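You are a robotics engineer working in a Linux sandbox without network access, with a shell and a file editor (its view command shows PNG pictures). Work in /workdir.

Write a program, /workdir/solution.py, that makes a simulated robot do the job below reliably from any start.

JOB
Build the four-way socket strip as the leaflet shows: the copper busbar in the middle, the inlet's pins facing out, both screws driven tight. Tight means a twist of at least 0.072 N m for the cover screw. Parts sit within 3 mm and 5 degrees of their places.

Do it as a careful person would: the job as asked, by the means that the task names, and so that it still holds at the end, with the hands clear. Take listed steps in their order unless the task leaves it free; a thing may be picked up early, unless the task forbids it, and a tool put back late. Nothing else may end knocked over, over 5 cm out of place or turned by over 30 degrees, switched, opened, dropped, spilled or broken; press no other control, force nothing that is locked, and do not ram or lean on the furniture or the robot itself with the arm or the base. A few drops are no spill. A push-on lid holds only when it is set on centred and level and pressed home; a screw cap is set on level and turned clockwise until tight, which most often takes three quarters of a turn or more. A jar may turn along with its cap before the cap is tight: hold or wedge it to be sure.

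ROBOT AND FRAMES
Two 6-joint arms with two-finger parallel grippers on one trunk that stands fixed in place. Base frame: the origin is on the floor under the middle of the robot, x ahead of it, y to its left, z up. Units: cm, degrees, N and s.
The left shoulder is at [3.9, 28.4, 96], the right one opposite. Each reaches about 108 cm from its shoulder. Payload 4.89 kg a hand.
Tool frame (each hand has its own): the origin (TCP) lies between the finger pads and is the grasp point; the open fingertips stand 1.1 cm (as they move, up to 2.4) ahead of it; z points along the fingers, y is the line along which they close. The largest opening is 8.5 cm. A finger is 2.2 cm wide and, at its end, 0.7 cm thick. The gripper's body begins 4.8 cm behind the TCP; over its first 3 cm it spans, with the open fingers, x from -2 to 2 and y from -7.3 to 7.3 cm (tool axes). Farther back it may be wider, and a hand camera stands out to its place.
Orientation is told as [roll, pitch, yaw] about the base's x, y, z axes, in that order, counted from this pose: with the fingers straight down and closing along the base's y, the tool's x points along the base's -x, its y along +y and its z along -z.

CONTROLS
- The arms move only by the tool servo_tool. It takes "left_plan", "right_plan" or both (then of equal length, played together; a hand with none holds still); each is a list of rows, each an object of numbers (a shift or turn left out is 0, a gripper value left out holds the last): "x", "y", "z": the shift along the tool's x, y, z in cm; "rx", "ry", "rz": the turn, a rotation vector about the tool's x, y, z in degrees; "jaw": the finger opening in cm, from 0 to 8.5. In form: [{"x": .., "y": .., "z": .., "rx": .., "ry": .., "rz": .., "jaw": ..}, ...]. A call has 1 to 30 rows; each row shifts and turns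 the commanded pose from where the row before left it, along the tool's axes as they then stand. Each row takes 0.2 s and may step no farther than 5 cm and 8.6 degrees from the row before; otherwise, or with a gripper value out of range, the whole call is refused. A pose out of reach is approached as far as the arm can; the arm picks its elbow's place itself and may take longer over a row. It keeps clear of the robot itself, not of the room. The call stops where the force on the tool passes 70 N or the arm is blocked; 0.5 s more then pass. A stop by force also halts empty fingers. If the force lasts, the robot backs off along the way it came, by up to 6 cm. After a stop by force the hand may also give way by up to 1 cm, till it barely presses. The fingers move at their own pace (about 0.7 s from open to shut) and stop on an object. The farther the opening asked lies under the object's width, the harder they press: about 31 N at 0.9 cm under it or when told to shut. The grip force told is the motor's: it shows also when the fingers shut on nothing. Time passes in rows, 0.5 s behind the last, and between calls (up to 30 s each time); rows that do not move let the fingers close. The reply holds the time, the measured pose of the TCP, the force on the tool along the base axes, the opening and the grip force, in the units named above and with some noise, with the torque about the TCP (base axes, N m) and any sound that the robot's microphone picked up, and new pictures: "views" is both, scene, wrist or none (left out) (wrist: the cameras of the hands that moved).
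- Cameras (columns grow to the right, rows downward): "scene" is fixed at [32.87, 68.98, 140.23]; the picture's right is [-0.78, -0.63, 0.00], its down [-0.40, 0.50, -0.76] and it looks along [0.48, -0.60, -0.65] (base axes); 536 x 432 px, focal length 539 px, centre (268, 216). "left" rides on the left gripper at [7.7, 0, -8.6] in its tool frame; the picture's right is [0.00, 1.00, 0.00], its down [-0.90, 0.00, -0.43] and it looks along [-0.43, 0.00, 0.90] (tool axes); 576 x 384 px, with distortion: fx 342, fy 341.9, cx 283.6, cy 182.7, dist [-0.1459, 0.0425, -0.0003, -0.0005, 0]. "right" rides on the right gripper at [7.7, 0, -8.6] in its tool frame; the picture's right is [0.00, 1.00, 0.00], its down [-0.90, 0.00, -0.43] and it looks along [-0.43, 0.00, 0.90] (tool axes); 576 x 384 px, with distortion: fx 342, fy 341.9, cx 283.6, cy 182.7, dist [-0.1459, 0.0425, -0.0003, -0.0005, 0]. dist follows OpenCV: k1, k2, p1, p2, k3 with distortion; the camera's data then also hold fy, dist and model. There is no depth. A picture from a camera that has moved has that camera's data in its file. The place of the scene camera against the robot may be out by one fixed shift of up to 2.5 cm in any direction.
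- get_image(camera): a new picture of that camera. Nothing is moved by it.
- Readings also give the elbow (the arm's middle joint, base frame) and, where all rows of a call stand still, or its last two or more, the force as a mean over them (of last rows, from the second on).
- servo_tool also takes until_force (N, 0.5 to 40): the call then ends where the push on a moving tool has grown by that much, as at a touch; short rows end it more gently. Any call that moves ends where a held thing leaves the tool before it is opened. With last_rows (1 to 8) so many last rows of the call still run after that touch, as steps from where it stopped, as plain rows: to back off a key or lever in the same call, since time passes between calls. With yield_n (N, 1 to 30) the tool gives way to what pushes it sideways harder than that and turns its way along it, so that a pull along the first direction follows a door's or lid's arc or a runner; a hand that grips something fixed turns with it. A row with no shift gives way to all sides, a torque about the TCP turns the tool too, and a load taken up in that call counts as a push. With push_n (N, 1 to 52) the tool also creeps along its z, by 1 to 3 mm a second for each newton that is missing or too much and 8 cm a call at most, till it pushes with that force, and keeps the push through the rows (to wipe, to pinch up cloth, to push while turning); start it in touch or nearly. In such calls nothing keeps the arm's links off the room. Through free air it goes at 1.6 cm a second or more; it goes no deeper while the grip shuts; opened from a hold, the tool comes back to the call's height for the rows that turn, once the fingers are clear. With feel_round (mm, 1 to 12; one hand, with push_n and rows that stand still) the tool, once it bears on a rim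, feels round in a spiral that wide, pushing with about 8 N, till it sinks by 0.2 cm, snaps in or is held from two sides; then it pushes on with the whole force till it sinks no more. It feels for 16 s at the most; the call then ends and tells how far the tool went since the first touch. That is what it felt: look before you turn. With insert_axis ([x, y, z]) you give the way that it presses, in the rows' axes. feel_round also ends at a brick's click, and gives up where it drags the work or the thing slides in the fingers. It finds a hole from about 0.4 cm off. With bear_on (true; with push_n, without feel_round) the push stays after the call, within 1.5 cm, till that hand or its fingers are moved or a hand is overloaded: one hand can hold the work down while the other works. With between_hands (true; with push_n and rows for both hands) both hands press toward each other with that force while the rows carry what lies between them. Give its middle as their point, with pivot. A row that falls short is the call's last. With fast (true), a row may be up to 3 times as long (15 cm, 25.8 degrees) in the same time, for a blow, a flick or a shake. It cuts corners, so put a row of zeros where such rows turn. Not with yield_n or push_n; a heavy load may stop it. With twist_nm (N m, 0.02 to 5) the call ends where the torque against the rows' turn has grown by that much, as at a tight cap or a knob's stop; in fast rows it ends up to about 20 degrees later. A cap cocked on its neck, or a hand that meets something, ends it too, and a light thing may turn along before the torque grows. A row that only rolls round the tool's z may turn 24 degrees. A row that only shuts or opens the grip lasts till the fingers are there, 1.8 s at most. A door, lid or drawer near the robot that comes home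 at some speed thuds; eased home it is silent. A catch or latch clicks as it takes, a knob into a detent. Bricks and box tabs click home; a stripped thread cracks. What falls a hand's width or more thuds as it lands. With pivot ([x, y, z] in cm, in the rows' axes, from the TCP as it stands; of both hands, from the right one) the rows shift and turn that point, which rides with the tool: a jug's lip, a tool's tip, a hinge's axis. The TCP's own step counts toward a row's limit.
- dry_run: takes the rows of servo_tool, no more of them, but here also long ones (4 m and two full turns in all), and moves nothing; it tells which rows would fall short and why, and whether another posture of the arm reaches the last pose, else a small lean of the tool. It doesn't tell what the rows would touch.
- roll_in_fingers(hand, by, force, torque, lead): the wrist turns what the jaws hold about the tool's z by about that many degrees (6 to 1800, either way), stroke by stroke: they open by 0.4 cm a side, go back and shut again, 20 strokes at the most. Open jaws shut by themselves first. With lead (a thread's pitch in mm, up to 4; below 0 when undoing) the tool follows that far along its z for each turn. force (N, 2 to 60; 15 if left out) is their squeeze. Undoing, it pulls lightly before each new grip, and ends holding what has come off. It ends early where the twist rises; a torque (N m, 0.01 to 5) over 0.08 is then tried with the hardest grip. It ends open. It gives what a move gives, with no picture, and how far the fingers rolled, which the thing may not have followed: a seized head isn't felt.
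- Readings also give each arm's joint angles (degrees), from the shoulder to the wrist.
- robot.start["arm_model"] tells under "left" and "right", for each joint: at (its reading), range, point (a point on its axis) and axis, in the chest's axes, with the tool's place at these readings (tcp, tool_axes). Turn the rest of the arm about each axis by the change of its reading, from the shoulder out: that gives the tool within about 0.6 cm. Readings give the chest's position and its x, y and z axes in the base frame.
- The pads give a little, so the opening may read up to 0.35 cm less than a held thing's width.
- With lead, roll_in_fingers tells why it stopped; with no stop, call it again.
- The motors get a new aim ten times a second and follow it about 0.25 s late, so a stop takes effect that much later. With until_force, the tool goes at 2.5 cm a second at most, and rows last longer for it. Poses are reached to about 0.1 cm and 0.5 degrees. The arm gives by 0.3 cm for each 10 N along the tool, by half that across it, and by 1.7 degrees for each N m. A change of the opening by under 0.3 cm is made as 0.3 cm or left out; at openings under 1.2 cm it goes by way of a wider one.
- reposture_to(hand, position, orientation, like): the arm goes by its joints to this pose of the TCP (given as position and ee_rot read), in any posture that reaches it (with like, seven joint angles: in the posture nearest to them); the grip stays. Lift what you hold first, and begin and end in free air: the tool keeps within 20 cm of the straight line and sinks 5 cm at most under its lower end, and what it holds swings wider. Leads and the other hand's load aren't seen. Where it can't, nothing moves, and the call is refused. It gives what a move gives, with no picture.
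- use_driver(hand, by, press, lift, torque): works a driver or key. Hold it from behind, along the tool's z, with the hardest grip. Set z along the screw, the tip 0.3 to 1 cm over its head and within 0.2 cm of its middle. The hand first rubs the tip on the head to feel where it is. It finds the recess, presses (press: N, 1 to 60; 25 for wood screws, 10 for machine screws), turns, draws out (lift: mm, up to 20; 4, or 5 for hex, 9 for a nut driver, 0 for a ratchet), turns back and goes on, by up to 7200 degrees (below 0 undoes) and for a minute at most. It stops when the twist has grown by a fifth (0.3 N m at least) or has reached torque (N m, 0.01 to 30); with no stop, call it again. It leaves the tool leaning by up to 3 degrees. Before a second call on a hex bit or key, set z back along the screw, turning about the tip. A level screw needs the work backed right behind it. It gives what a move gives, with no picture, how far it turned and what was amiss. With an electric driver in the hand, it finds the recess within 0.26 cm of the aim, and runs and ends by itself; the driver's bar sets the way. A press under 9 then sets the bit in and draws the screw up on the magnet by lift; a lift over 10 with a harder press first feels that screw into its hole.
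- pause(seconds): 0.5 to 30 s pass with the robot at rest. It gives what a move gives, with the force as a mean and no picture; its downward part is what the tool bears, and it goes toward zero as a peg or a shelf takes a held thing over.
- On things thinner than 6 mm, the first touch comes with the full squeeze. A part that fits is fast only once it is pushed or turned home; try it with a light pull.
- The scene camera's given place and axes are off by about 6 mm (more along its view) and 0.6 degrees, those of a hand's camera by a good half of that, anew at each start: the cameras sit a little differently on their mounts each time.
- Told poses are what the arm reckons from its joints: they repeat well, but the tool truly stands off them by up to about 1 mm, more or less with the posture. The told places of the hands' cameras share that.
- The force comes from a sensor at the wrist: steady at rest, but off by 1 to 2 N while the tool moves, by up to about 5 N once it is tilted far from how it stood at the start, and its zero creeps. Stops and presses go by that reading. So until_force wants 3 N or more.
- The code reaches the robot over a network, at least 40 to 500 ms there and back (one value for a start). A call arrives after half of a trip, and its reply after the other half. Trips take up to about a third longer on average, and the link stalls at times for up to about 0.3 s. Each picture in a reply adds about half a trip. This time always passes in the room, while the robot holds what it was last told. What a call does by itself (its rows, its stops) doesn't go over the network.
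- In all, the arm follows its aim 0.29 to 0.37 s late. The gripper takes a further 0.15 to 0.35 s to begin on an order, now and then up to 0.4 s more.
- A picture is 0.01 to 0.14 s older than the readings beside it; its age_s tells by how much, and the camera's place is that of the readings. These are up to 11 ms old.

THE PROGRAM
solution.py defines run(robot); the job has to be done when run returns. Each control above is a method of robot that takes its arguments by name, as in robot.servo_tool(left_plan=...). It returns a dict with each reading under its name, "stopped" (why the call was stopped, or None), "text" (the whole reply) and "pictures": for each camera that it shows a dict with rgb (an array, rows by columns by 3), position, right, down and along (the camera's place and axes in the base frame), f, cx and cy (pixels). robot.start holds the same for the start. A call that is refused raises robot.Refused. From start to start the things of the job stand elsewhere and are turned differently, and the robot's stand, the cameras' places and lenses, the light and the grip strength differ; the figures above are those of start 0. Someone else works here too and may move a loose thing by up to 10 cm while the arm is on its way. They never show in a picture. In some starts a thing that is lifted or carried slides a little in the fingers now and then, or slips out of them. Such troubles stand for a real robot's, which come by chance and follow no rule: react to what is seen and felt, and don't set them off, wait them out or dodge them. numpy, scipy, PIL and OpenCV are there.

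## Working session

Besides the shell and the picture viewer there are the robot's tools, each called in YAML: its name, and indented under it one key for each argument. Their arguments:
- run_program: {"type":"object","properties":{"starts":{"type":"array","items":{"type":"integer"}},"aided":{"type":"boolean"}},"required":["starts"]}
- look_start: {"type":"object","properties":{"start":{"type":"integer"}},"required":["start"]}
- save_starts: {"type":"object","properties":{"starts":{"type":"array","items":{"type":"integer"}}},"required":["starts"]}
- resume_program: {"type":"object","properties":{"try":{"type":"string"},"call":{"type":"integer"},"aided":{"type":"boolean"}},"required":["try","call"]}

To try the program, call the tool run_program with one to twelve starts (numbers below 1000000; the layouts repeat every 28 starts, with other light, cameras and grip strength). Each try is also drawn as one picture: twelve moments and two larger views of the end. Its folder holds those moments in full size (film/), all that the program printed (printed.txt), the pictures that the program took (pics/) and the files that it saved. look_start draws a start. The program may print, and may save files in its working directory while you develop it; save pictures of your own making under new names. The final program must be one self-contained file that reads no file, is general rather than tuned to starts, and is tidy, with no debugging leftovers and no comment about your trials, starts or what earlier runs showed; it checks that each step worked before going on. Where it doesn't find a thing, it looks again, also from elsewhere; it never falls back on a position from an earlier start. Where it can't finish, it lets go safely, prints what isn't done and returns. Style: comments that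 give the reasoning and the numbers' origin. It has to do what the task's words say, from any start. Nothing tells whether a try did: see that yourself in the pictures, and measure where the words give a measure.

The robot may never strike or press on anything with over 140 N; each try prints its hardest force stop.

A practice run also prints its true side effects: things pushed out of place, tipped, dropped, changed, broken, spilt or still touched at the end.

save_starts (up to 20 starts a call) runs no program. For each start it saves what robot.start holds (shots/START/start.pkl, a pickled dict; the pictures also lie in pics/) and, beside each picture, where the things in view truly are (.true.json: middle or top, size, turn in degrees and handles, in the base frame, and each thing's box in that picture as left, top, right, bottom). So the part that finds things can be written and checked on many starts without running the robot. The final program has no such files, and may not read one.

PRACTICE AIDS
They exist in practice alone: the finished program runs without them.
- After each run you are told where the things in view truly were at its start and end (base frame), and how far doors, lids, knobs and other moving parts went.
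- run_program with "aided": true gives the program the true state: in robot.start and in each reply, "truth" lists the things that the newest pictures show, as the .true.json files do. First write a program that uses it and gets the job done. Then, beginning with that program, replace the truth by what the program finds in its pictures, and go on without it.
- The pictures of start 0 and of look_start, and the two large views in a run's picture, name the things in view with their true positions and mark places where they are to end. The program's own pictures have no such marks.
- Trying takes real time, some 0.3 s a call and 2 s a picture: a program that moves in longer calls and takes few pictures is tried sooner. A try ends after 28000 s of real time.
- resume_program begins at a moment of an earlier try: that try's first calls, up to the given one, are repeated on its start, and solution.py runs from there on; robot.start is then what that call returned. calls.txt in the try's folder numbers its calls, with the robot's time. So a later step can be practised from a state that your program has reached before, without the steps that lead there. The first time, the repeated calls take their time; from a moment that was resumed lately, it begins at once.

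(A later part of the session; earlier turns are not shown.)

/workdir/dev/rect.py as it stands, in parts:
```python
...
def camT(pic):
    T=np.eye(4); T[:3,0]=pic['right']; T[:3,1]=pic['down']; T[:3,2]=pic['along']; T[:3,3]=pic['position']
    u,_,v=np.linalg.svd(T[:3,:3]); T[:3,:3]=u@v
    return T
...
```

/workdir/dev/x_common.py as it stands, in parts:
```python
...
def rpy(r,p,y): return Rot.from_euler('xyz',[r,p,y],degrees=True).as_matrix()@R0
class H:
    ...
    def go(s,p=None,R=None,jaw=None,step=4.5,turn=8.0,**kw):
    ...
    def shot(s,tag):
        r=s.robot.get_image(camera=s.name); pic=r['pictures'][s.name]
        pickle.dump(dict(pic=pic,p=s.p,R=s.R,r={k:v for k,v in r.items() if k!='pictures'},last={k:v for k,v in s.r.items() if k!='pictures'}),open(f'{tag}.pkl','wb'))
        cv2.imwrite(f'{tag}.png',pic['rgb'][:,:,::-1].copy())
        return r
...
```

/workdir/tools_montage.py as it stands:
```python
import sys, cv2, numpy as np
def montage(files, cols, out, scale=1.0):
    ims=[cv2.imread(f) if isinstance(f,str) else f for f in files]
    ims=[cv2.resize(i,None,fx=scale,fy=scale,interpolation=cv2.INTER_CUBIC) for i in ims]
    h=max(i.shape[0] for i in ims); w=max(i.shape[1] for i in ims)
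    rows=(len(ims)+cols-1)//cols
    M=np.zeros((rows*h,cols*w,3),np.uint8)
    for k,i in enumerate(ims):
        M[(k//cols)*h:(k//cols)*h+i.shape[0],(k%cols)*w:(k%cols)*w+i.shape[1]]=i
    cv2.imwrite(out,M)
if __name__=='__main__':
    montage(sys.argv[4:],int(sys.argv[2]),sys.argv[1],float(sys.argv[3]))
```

View /workdir/tmp/m.png

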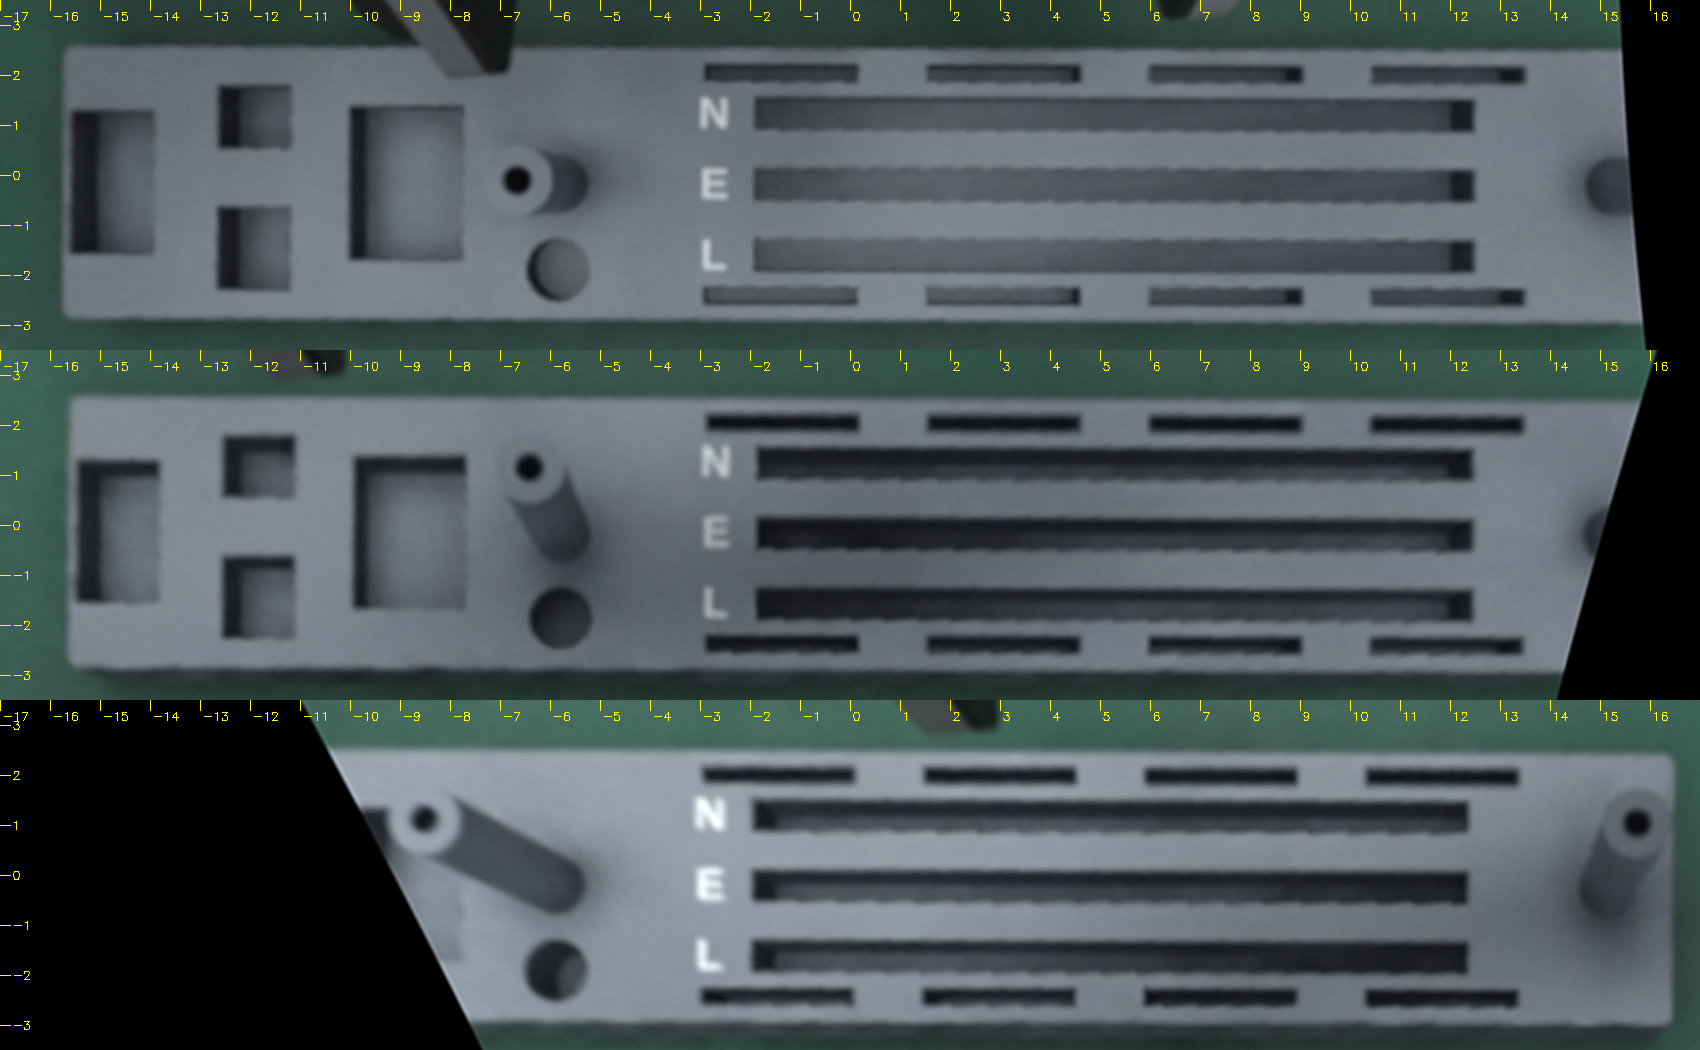

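```bash
mkdir -p /workdir/src; cd /workdir; cat > src/10_geometry.py <<'E'
import itertools
import math

import cv2
import numpy as np
from scipy import ndimage
from scipy.spatial.transform import Rotation

# ---------------------------------------------------------------------------------------------
# Poses: 4 x 4 matrices, lengths in cm, angles in degrees
# ---------------------------------------------------------------------------------------------

UP = np.array([0.0, 0.0, 1.0])
FINGERS_DOWN = np.diag([-1.0, 1.0, -1.0, 1.0])  # the tool's axes at roll = pitch = yaw = 0


def pose(shift=(0, 0, 0), turn=(0, 0, 0)):
    """The pose with this origin and this rotation vector."""
    T = np.eye(4)
    T[:3, :3] = cv2.Rodrigues(np.radians(np.array(turn, float)))[0]
    T[:3, 3] = shift
    return T


def flat(x, y, z, yaw=0.0):
    return pose((x, y, z), (0, 0, yaw))


def inverse(T):
    I = np.eye(4)
    I[:3, :3] = T[:3, :3].T
    I[:3, 3] = -T[:3, :3].T @ T[:3, 3]
    return I


def apply(T, points):
    return np.asarray(points, float) @ T[:3, :3].T + T[:3, 3]


def shifted(T, by):
    """T moved along the axes of the frame that it is given in."""
    S = T.copy()
    S[:3, 3] += by
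    return S


def rotvec(T):
    return Rotation.from_matrix(T[:3, :3]).as_rotvec(degrees=True)


def yaw_of(T):
    return math.degrees(math.atan2(T[1, 0], T[0, 0]))


def wrap(angle, period=360.0):
    return (angle + period / 2) % period - period / 2


def apart(A, B):
    """Distance and angle between two poses."""
    D = inverse(A) @ B
    return float(np.linalg.norm(D[:3, 3])), float(np.linalg.norm(rotvec(D)))


def unit(v):
    v = np.asarray(v, float)
    return v / np.maximum(np.linalg.norm(v, axis=-1, keepdims=True), 1e-9)

E
cat > dev/vis0.py <<'E'
exec(open('/workdir/src/10_geometry.py').read())
import pickle
def rect(x,y,sx,sy): return np.array([[x-sx/2,y-sy/2],[x+sx/2,y-sy/2],[x+sx/2,y+sy/2],[x-sx/2,y+sy/2]])
def disc(x,y,d,n=20):
    a=np.arange(n)*2*np.pi/n
    return np.c_[x+d/2*np.cos(a),y+d/2*np.sin(a)]
class Shape:
    def __init__(s,step=0.2):
        s.step=step; s.solids=[]; s.rows=[]; s.names=[]; s.corners=[]
    def edge(s,a,b,n1,n2,smooth=False,bright=(0,0,0),name=''):
        a,b=np.array(a,float),np.array(b,float); L=np.linalg.norm(b-a); n=max(1,round(L/s.step))
        for t in (np.arange(n)+.5)/n:
            s.rows.append(np.r_[a+t*(b-a),(b-a)/L,n1,n2,bright,smooth]); s.names.append(name)
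    def prism(s,poly,z0,z1,name='',foot=True,bright=False):
        nxt=np.roll(poly,-1,0); out=unit(np.c_[(nxt-poly)[:,1],-(nxt-poly)[:,0],np.zeros(len(poly))])
        s.solids.append((np.vstack([out,UP,-UP]),np.r_[(out[:,:2]*poly).sum(1),z1,-z0]))
        s.corners.append(np.vstack([np.c_[poly,np.full(len(poly),z)] for z in (z0,z1)]))
        for i,(a,b) in enumerate(zip(poly,nxt)):
            k=i if len(poly)<=4 else ''
            s.edge([*a,z1],[*b,z1],out[i],UP,name=f'{name}.top{k}',bright=-out[i]*bright)
            if foot: s.edge([*a,z0],[*b,z0],out[i],-UP,name=f'{name}.foot{k}')
            s.edge([*a,z0],[*a,z1],out[i],out[i-1],len(poly)>8,name=f'{name}.side{k}')
        return s
    def rim(s,poly,z,name='',bright=True):
        nxt=np.roll(poly,-1,0); out=unit(np.c_[(nxt-poly)[:,1],-(nxt-poly)[:,0],np.zeros(len(poly))])
        for i,(a,b) in enumerate(zip(poly,nxt)):
            s.edge([*a,z],[*b,z],UP,UP,bright=out[i]*bright,name=f'{name}.rim{i if len(poly)<=4 else ""}')
        return s
    def done(s):
        r=np.array(s.rows); s.P,s.D,s.N1,s.N2,s.B=[r[:,3*i:3*i+3] for i in range(5)]; s.smooth=r[:,15]>0; s.names=np.array(s.names); return s
    def hides(s,P,eye,shrink=0.02):
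        hid=np.zeros(len(P),bool); ray=eye-P
        for N,d in s.solids:
            gap=d-shrink-P@N.T; rate=ray@N.T
            with np.errstate(divide='ignore',invalid='ignore'): t=gap/rate
            enter=np.where(rate<0,t,-np.inf).max(1); leave=np.where(rate>0,t,np.inf).min(1)
            hid|=(np.maximum(enter,0)<np.minimum(leave,1))&~((rate==0)&(gap<0)).any(1)
        return hid
    def visible(s,eye):
        v=unit(eye-s.P); f1=(v*s.N1).sum(1)>0; f2=(v*s.N2).sum(1)>0
        i=np.flatnonzero(np.where(s.smooth,f1!=f2,f1|f2))
        return i[~s.hides(s.P[i],eye)]
class View:
    def __init__(s,pic,mask=None):
        s.pic=pic; T=np.eye(4); T[:3,:3]=np.c_[pic['right'],pic['down'],pic['along']]; T[:3,3]=pic['position']
        u,_,v=np.linalg.svd(T[:3,:3]); T[:3,:3]=u@v; s.told=T
        s.img=cv2.GaussianBlur(pic['rgb'].astype(np.float32),(0,0),0.7); s.mask=mask
    def pixels(s,q,k=1):
        pic=s.pic; z=np.maximum(q[...,2],0.1); x=q[...,0]/z; y=q[...,1]/z
        k1,k2,p1,p2,k3=pic.get('dist',np.zeros(5)); r=np.minimum(x*x+y*y,2.0); g=1+r*(k1+r*(k2+r*k3))
        return np.stack([k*pic['f']*(x*g+2*p1*x*y+p2*(r+2*x*x))+pic['cx'],k*pic.get('fy',pic['f'])*(y*g+p1*(r+2*y*y)+2*p2*x*y)+pic['cy']],-1)
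    def match(s,shape,C,reach,k=1):
        i=shape.visible(inverse(C)[:3,3]); uv=s.pixels(apply(C,shape.P[i]),k)
        ok=(uv[:,0]>reach+3)&(uv[:,0]<573-reach)&(uv[:,1]>reach+3)&(uv[:,1]<381-reach)
        i,uv=i[ok],uv[ok]
        if s.mask is not None:
            ok=~s.mask[uv[:,1].astype(int),uv[:,0].astype(int)]; i,uv=i[ok],uv[ok]
        if len(i)==0: return i,uv,uv,np.zeros(0)
        t=unit(s.pixels(apply(C,shape.P[i]+.01*shape.D[i]),k)-uv); n=np.c_[-t[:,1],t[:,0]]
        sign=np.sign(((s.pixels(apply(C,shape.P[i]+.01*shape.B[i]),k)-uv)*n).sum(1))
        off=np.arange(-reach-1,reach+1.01,.5); prof=0
        for a in (-1,0,1):
            g=(uv[:,None]+off[None,:,None]*n[:,None]+a*t[:,None]).astype(np.float32)
            prof=prof+cv2.remap(s.img,g[...,0],g[...,1],cv2.INTER_CUBIC)/3
        d=prof[:,2:]-prof[:,:-2]; mag=np.linalg.norm(d,axis=2)
        mag=np.where(sign[:,None]==0,mag,np.maximum(sign[:,None]*d.sum(2)/1.732,0)); off=off[1:-1]
        m=mag[:,1:-1]; peak=(m>=mag[:,:-2])&(m>mag[:,2:])
        j=np.argmax(peak*np.sqrt(m)*np.exp(-.5*(off[1:-1]/reach)**2),1)+1; r=np.arange(len(i))
        a,b,c=mag[r,j-1],mag[r,j],mag[r,j+1]
        at=off[j]+.5*np.clip(.5*(a-c)/np.minimum(a-2*b+c,-1e-6),-1,1)
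        w=peak[r,j-1]*np.clip((b-2)/8,0,1)
        return i,uv+at[:,None]*n,n,w
def fit(shape,views,cams,x0,sigma,reaches=(6,4,3,2,2,2),kf=None):
    x=np.array(x0,float); x0=x.copy(); sigma=np.array(sigma,float)
    K=(lambda x:1+x[kf]) if kf is not None else (lambda x:1)
    for reach in reaches:
        sh=shape(x) if callable(shape) else shape
        M=[v.match(sh,C,reach,K(x)) for v,C in zip(views,cams(x))]
        def res(x): return np.concatenate([((v.pixels(apply(C,sh.P[i]),K(x))-t)*n).sum(1) for v,C,(i,t,n,w) in zip(views,cams(x),M)])
        w0=np.concatenate([m[3] for m in M]); r=res(x)
        J=np.array([(res(x+e*1e-3)-r)/1e-3 for e in np.eye(len(x))]).T; dx=np.zeros(len(x))
        for it in range(6):
            w=w0/(1+((r+J@dx)/(reach*.25))**2)
            dx=np.linalg.solve(J.T@(J*w[:,None])+np.diag(1/sigma**2),-J.T@(w*r)-(x-x0)/sigma**2)
        x=x+dx
    return x,M,res(x),w0
def finger_mask(pic):
    m=np.zeros((384,576),np.uint8)
    cv2.fillPoly(m,[np.array([[0,330],[30,320],[70,270],[120,230],[160,230],[166,290],[135,384],[0,384]]),np.array([[576,330],[540,320],[480,270],[430,230],[390,230],[384,290],[420,384],[576,384]])],1)
    return m>0
def draw(v,shape,C,scale=2,k=1,im=None,col=(0,0,255)):
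    if im is None: im=cv2.resize(v.pic['rgb'][:,:,::-1],None,fx=scale,fy=scale,interpolation=cv2.INTER_CUBIC)
    i=shape.visible(inverse(C)[:3,3])
    for u in v.pixels(apply(C,shape.P[i]),k): cv2.circle(im,tuple(int(round(a)) for a in ((u+.5)*scale-.5)*16),12,col,-1,cv2.LINE_AA,4)
    return im
def report(shape,views,cams,M,r,w,planes=True):
    """per edge group: best-fit 3D shift perpendicular to the edge"""
    rows={}; o=0
    for v,C,(i,t,n,ww) in zip(views,cams,M):
        rr=r[o:o+len(i)]; o+=len(i); uv=v.pixels(apply(C,shape.P[i]))
        out=np.where((np.abs(shape.B[i]).sum(1)>0)[:,None]&(shape.N1[i][:,2:]>.9),shape.B[i],shape.N1[i])
        J=np.stack([((v.pixels(apply(C,shape.P[i]+.01*e))-uv)*n).sum(1)/.01 for e in (out,UP)],1)
        for a,nm in enumerate(shape.names[i]): rows.setdefault(nm,[]).append((*J[a],rr[a],ww[a]))
    res={}
    for nm,l in rows.items():
        l=np.array(l); J=l[:,:2]; d=np.zeros(2)
        for it in range(8):
            ww=l[:,3]/(1+((l[:,2]+J@d)/.4)**2); d=np.linalg.solve(J.T@(J*ww[:,None])+np.diag([1,100 if planes else 1e7]),-J.T@(ww*l[:,2]))
        res[nm]=(d,ww.sum())
    return res
E
cat > dev/cal0.py <<'E'
exec(open('/workdir/dev/vis0.py').read())
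Z=1.0
R=dict(inlet=[-15.07,0,1.65,2.85],surge=[-12.2,1.35,1.45,1.25],cut=[-12.2,-1.25,1.45,1.65],rock=[-9.2,0,2.25,3.05])
for j,y in enumerate((-1.4,0,1.4)): R[f'gr{j}']=[4.9,y,14.3,.65]
for j,x in enumerate((-1.7,2.7,7.1,11.5)):
    R[f'sa{j}']=[x,2.2,3.05,.35]; R[f'sb{j}']=[x,-2.2,3.05,.35]
def base():
    s=Shape().prism(rect(0,0,32,5.4),0,Z,'plate',bright=True)
    for k,v in R.items(): s.rim(rect(*v),Z,k)
    s.rim(disc(-6.2,-1.7,1.2),Z,'lens')
    for j,x in enumerate((-6.2,14.8)): s.prism(disc(x,0,1.2),Z,3.4,f'boss{j}',foot=False).rim(disc(x,0,.45),3.4,f'hole{j}')
    return s.done()
views=[]
for k in range(11):
    pic=pickle.load(open(f'/workdir/runs/005_start0/base_{k}.pkl','rb'))['pic']; views.append(View(pic,finger_mask(pic)))
def cams(x): 
    T=flat(76.9+x[0],6.6+x[1],74+x[2],-95+x[3]); D=pose(x[4:7],x[7:10])
    return [inverse(v.told@D)@T for v in views]
x=np.zeros(11)
for rnd in range(4):
    s=base()
    x,M,r,w=fit(s,views,cams,x,[1,1,1,2,.5,.5,.5,1,1,1,1e-5 if rnd<3 else .01],(10,8,6,4,3,2,2) if rnd==0 else (2,2,2),kf=10)
    print(np.round(x,3),np.median(np.abs(r[w>.5])))
    rep=report(s,views,cams(x),M,r,w,False)
    for k,v in R.items():
        d=[rep[f'{k}.rim{i}'][0][0] for i in range(4)]
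        v[0]+=(d[1]-d[3])/2; v[1]+=(d[2]-d[0])/2; v[2]+=d[1]+d[3]; v[3]+=d[0]+d[2]
for k,v in R.items(): print(k,np.round(v,3))
for k,v in report(s,views,cams(x),M,r,w).items():
    if k.split('.')[0] not in R: print(k,np.round(v[0],3),int(v[1]))
o=0
for k,m in enumerate(M):
    xx,_,rr,ww=fit(s,[views[k]],lambda y:[cams(x)[k]@flat(y[0],y[1],0,y[2])],[0,0,0],[1,1,1],(2,2,2))
    print(k,np.round(xx,3),np.median(np.abs(rr[ww>.5])))
cv2.imwrite('/workdir/tmp/m.png',np.vstack([draw(views[k],s,cams(x)[k],3,1+x[10])[y0*3:(y0+160)*3] for k,y0 in ((0,100),(6,110))]))
E
python3 dev/cal0.py
```

```text
[-0.093 -0.013  0.046 -0.309  0.361  0.088  0.111 -0.132  0.052  0.136
  0.   ] 0.20323302405113663
[-0.093 -0.014  0.049 -0.317  0.364  0.088  0.118 -0.134  0.044  0.136
  0.   ] 0.17802482944073014
[-0.094 -0.014  0.049 -0.321  0.363  0.088  0.121 -0.135  0.046  0.136
  0.   ] 0.17858419280274096
[-0.094 -0.014  0.053 -0.323  0.363  0.067  0.025 -0.201  0.044  0.136
  0.005] 0.1791757533689663
inlet [-1.4993e+01  8.0000e-03  1.6440e+00  2.8620e+00]
surge [-12.198   1.309   1.458   1.255]
cut [-12.196  -1.299   1.462   1.659]
rock [-9.192e+00  2.000e-03  2.262e+00  3.077e+00]
gr0 [ 4.807 -1.399 14.236  0.657]
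gr1 [4.8060e+00 3.0000e-03 1.4236e+01 6.5200e-01]
gr2 [ 4.807  1.407 14.233  0.659]
sa0 [-1.789  2.208  3.033  0.341]
sb0 [-1.79  -2.202  3.045  0.348]
sa1 [2.608 2.209 3.037 0.344]
sb1 [ 2.614 -2.2    3.03   0.351]
sa2 [7.005 2.21  3.031 0.344]
sb2 [ 7.011 -2.198  3.035  0.347]
sa3 [11.409  2.209  3.038  0.344]
sb3 [11.406 -2.198  3.034  0.345]
plate.top0 [-0.001 -0.03 ] 1029
plate.foot0 [-0.013 -0.   ] 55
plate.side0 [-0.126  0.   ] 3
plate.top2 [-0.003 -0.008] 1024
plate.top3 [-0.006  0.029] 120
lens.rim [0.022 0.015] 146
boss0.top [ 0.001 -0.028] 83
boss0.side [-0.014  0.   ] 131
hole0.rim [-0.005 -0.018] 130
plate.foot3 [-0.023  0.   ] 0
plate.side3 [-0.207  0.   ] 1
plate.top1 [ 0.019 -0.063] 74
boss1.side [-0.023 -0.   ] 29
plate.side1 [-0.122  0.   ] 4
boss1.top [-0.007 -0.112] 18
hole1.rim [-0.012 -0.087] 16
plate.foot1 [ 0.035 -0.   ] 1
plate.side2 [-0.134  0.   ] 1
0 [ 0.029  0.002 -0.006] 0.17607114040850516
1 [ 0.003  0.011 -0.008] 0.28898912166128
2 [0.01  0.008 0.001] 0.15093885326910877
3 [-0.016  0.003  0.001] 0.17423115209006884
4 [-0.038 -0.005  0.008] 0.2521483372124527
5 [-0.01  -0.012 -0.008] 0.15821008507113235
6 [-0.056 -0.004 -0.024] 0.18156683421813768
7 [-0.081  0.007 -0.022] 0.29186856974123504
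8 [-0.038  0.007 -0.016] 0.18165795157304285
9 [-0.001 -0.006  0.012] 0.20814336685784812
10 [-0.064  0.004  0.014] 0.23197952321945603
```

```bash
cd /workdir
cat > dev/x3.py <<'E'
def run(robot):
    L=H(robot,'left'); Rr=H(robot,'right')
    Rr.go([50,-50,106])
    for h,ys in ((L,(10,36)),(Rr,(-16,-44))):
        k=0
        for x,y,p in ((61,ys[1],0),(61,ys[0],0),(81,ys[0],-6),(81,ys[1],-6)):
            h.go([x,y,104],rpy(0,p,0)); h.shot(f'{h.name}_{k}'); k+=1
        h.go([50,50*np.sign(ys[1]),106],rpy(0,0,0))
E
cat dev/x_common.py dev/x3.py > solution.py
```

```text
(no output)
```

run_program:
  starts: [0,1,2]

```text
start 0: the program ran to its end; ended at 30 s after 19 calls; force stops 0; side effects: none; picture: runs/006_start0/film.png
truly, at the start (base frame, cm): strip base middle [76.9, 6.6, 75.7], turned -95.0 degrees; brass busbar middle [64.5, 37.6, 75.2], turned -92.0 degrees; copper busbar middle [85.8, 28.8, 74.8], turned 176.0 degrees; brass busbar middle [68.1, 37.6, 75.2], turned -92.0 degrees; socket insert middle [80.8, 46.0, 75.1], turned 136.0 degrees; safety shutter middle [67.9, -41.9, 74.5], turned -32.0 degrees; socket insert middle [84.9, 36.0, 75.1], turned 180.0 degrees; safety shutter middle [62.6, 7.9, 74.5], turned -84.0 degrees; socket insert middle [68.8, 16.4, 75.1], turned 10.0 degrees; safety shutter middle [105.0, -25.4, 74.5], turned -93.0 degrees; socket insert middle [94.5, 35.2, 75.1], turned -29.0 degrees; safety shutter middle [76.5, -22.0, 74.5], turned -64.0 degrees; power inlet middle [69.5, -35.9, 75.2], turned -32.0 degrees; overload cutout middle [81.6, -24.0, 75.8], turned 178.0 degrees; surge block middle [62.7, -6.9, 75.1], turned 127.0 degrees; rocker unit middle [61.2, -27.6, 75.9], turned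 -62.0 degrees
truly, at the end (base frame, cm): strip base middle [76.9, 6.6, 75.7], turned -95.0 degrees; brass busbar middle [64.5, 37.6, 75.2], turned -92.0 degrees; copper busbar middle [85.8, 28.8, 74.8], turned 176.0 degrees; brass busbar middle [68.1, 37.6, 75.2], turned -92.0 degrees; socket insert middle [80.8, 46.0, 75.1], turned 136.0 degrees; safety shutter middle [67.9, -41.9, 74.5], turned -32.0 degrees; socket insert middle [84.9, 36.0, 75.1], turned 180.0 degrees; socket insert middle [68.8, 16.4, 75.1], turned 10.0 degrees; safety shutter middle [105.0, -25.4, 74.5], turned -93.0 degrees; socket insert middle [94.5, 35.2, 75.1], turned -29.0 degrees; safety shutter middle [76.5, -22.0, 74.5], turned -64.0 degrees; power inlet middle [69.5, -35.9, 75.2], turned -32.0 degrees; surge block middle [62.7, -6.9, 75.1], turned 127.0 degrees; rocker unit middle [61.2, -27.6, 75.9], turned -62.0 degrees; pilot lens middle [68.6, -17.5, 75.8], turned 27.0 degrees; strip cover middle [88.0, 6.1, 75.5], turned 88.0 degrees

start 1: the program ran to its end; ended at 26 s after 19 calls; force stops 0; side effects: none; picture: runs/006_start1/film.png
truly, at the start (base frame, cm): strip base middle [75.6, -3.4, 75.7], turned -91.0 degrees; brass busbar middle [63.5, 27.5, 75.2], turned -86.0 degrees; copper busbar middle [96.5, 5.3, 74.8], turned 103.0 degrees; brass busbar middle [85.4, 25.5, 74.8], turned 139.0 degrees; socket insert middle [77.3, 41.8, 75.1], turned 110.0 degrees; safety shutter middle [62.5, -32.0, 74.5], turned -98.0 degrees; socket insert middle [62.7, -4.2, 75.1], turned -179.0 degrees; safety shutter middle [76.2, -36.2, 74.5], turned -176.0 degrees; socket insert middle [67.3, 12.8, 75.1], turned 14.0 degrees; safety shutter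 middle [72.7, -28.3, 74.5], turned -174.0 degrees; socket insert middle [87.5, 13.7, 75.1], turned 11.0 degrees; safety shutter middle [65.9, -37.0, 74.5], turned -64.0 degrees; power inlet middle [64.7, -17.9, 75.2], turned 13.0 degrees; overload cutout middle [68.0, -11.6, 75.8], turned -141.0 degrees; surge block middle [67.7, -2.4, 75.1], turned 92.0 degrees; rocker unit middle [93.6, -28.1, 75.9], turned 141.0 degrees
truly, at the end (base frame, cm): strip base middle [75.6, -3.4, 75.7], turned -91.0 degrees; brass busbar middle [63.5, 27.5, 75.2], turned -86.0 degrees; copper busbar middle [96.5, 5.3, 74.8], turned 103.0 degrees; brass busbar middle [85.4, 25.5, 74.8], turned 139.0 degrees; socket insert middle [77.3, 41.8, 75.1], turned 110.0 degrees; safety shutter middle [62.5, -32.0, 74.5], turned -98.0 degrees; socket insert middle [62.7, -4.2, 75.1], turned -179.0 degrees; safety shutter middle [76.2, -36.2, 74.5], turned -176.0 degrees; socket insert middle [67.3, 12.8, 75.1], turned 14.0 degrees; safety shutter middle [72.7, -28.3, 74.5], turned -174.0 degrees; socket insert middle [87.5, 13.7, 75.1], turned 11.0 degrees; safety shutter middle [65.9, -37.0, 74.5], turned -64.0 degrees; power inlet middle [64.7, -17.9, 75.2], turned 13.0 degrees; overload cutout middle [68.0, -11.6, 75.8], turned -141.0 degrees; surge block middle [67.7, -2.4, 75.1], turned 92.0 degrees; rocker unit middle [93.6, -28.1, 75.9], turned 141.0 degrees

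start 2: the program ran to its end; ended at 29 s after 19 calls; force stops 0; side effects: none; picture: runs/006_start2/film.png
truly, at the start (base frame, cm): strip base middle [79.6, -9.8, 75.7], turned -89.0 degrees; brass busbar middle [64.2, 24.4, 74.8], turned 78.0 degrees; copper busbar middle [100.5, 10.6, 74.8], turned 93.0 degrees; brass busbar middle [73.8, 24.0, 75.2], turned -90.0 degrees; socket insert middle [85.3, 38.8, 75.1], turned 74.0 degrees; safety shutter middle [69.9, -9.5, 74.5], turned -141.0 degrees; socket insert middle [71.7, 41.0, 75.1], turned -94.0 degrees; safety shutter middle [67.5, -48.4, 74.5], turned 135.0 degrees; socket insert middle [81.8, 10.8, 75.1], turned 124.0 degrees; safety shutter middle [68.0, 3.9, 74.5], turned 72.0 degrees; socket insert middle [97.5, 25.6, 75.1], turned -25.0 degrees; safety shutter middle [82.0, -35.9, 74.5], turned -107.0 degrees; power inlet middle [69.6, -17.7, 75.2], turned -126.0 degrees; overload cutout middle [66.8, -32.3, 75.8], turned -111.0 degrees; surge block middle [65.8, -26.0, 75.1], turned 146.0 degrees; rocker unit middle [79.1, -41.1, 75.9], turned 89.0 degrees
truly, at the end (base frame, cm): strip base middle [79.6, -9.8, 75.7], turned -89.0 degrees; copper busbar middle [100.5, 10.6, 74.8], turned 93.0 degrees; brass busbar middle [73.8, 24.0, 75.2], turned -90.0 degrees; socket insert middle [85.3, 38.8, 75.1], turned 74.0 degrees; safety shutter middle [69.9, -9.5, 74.5], turned -141.0 degrees; socket insert middle [71.7, 41.0, 75.1], turned -94.0 degrees; safety shutter middle [67.5, -48.4, 74.5], turned 135.0 degrees; socket insert middle [81.8, 10.8, 75.1], turned 124.0 degrees; socket insert middle [97.5, 25.6, 75.1], turned -25.0 degrees; safety shutter middle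 [82.0, -35.9, 74.5], turned -107.0 degrees; power inlet middle [69.6, -17.7, 75.2], turned -126.0 degrees; overload cutout middle [66.8, -32.3, 75.8], turned -111.0 degrees; surge block middle [65.8, -26.0, 75.1], turned 146.0 degrees; rocker unit middle [79.1, -41.1, 75.9], turned 89.0 degrees; pilot lens middle [67.1, -21.6, 75.8], turned -63.0 degrees; strip cover middle [93.4, -0.3, 75.5], turned -92.0 degrees
```

```bash
cd /workdir/runs/006_start2; python3 ../../tools_montage.py ../../tmp/m.png 4 0.8 right_0.png right_1.png left_1.png left_0.png right_3.png right_2.png left_2.png left_3.png
```

```text
(no output)
```

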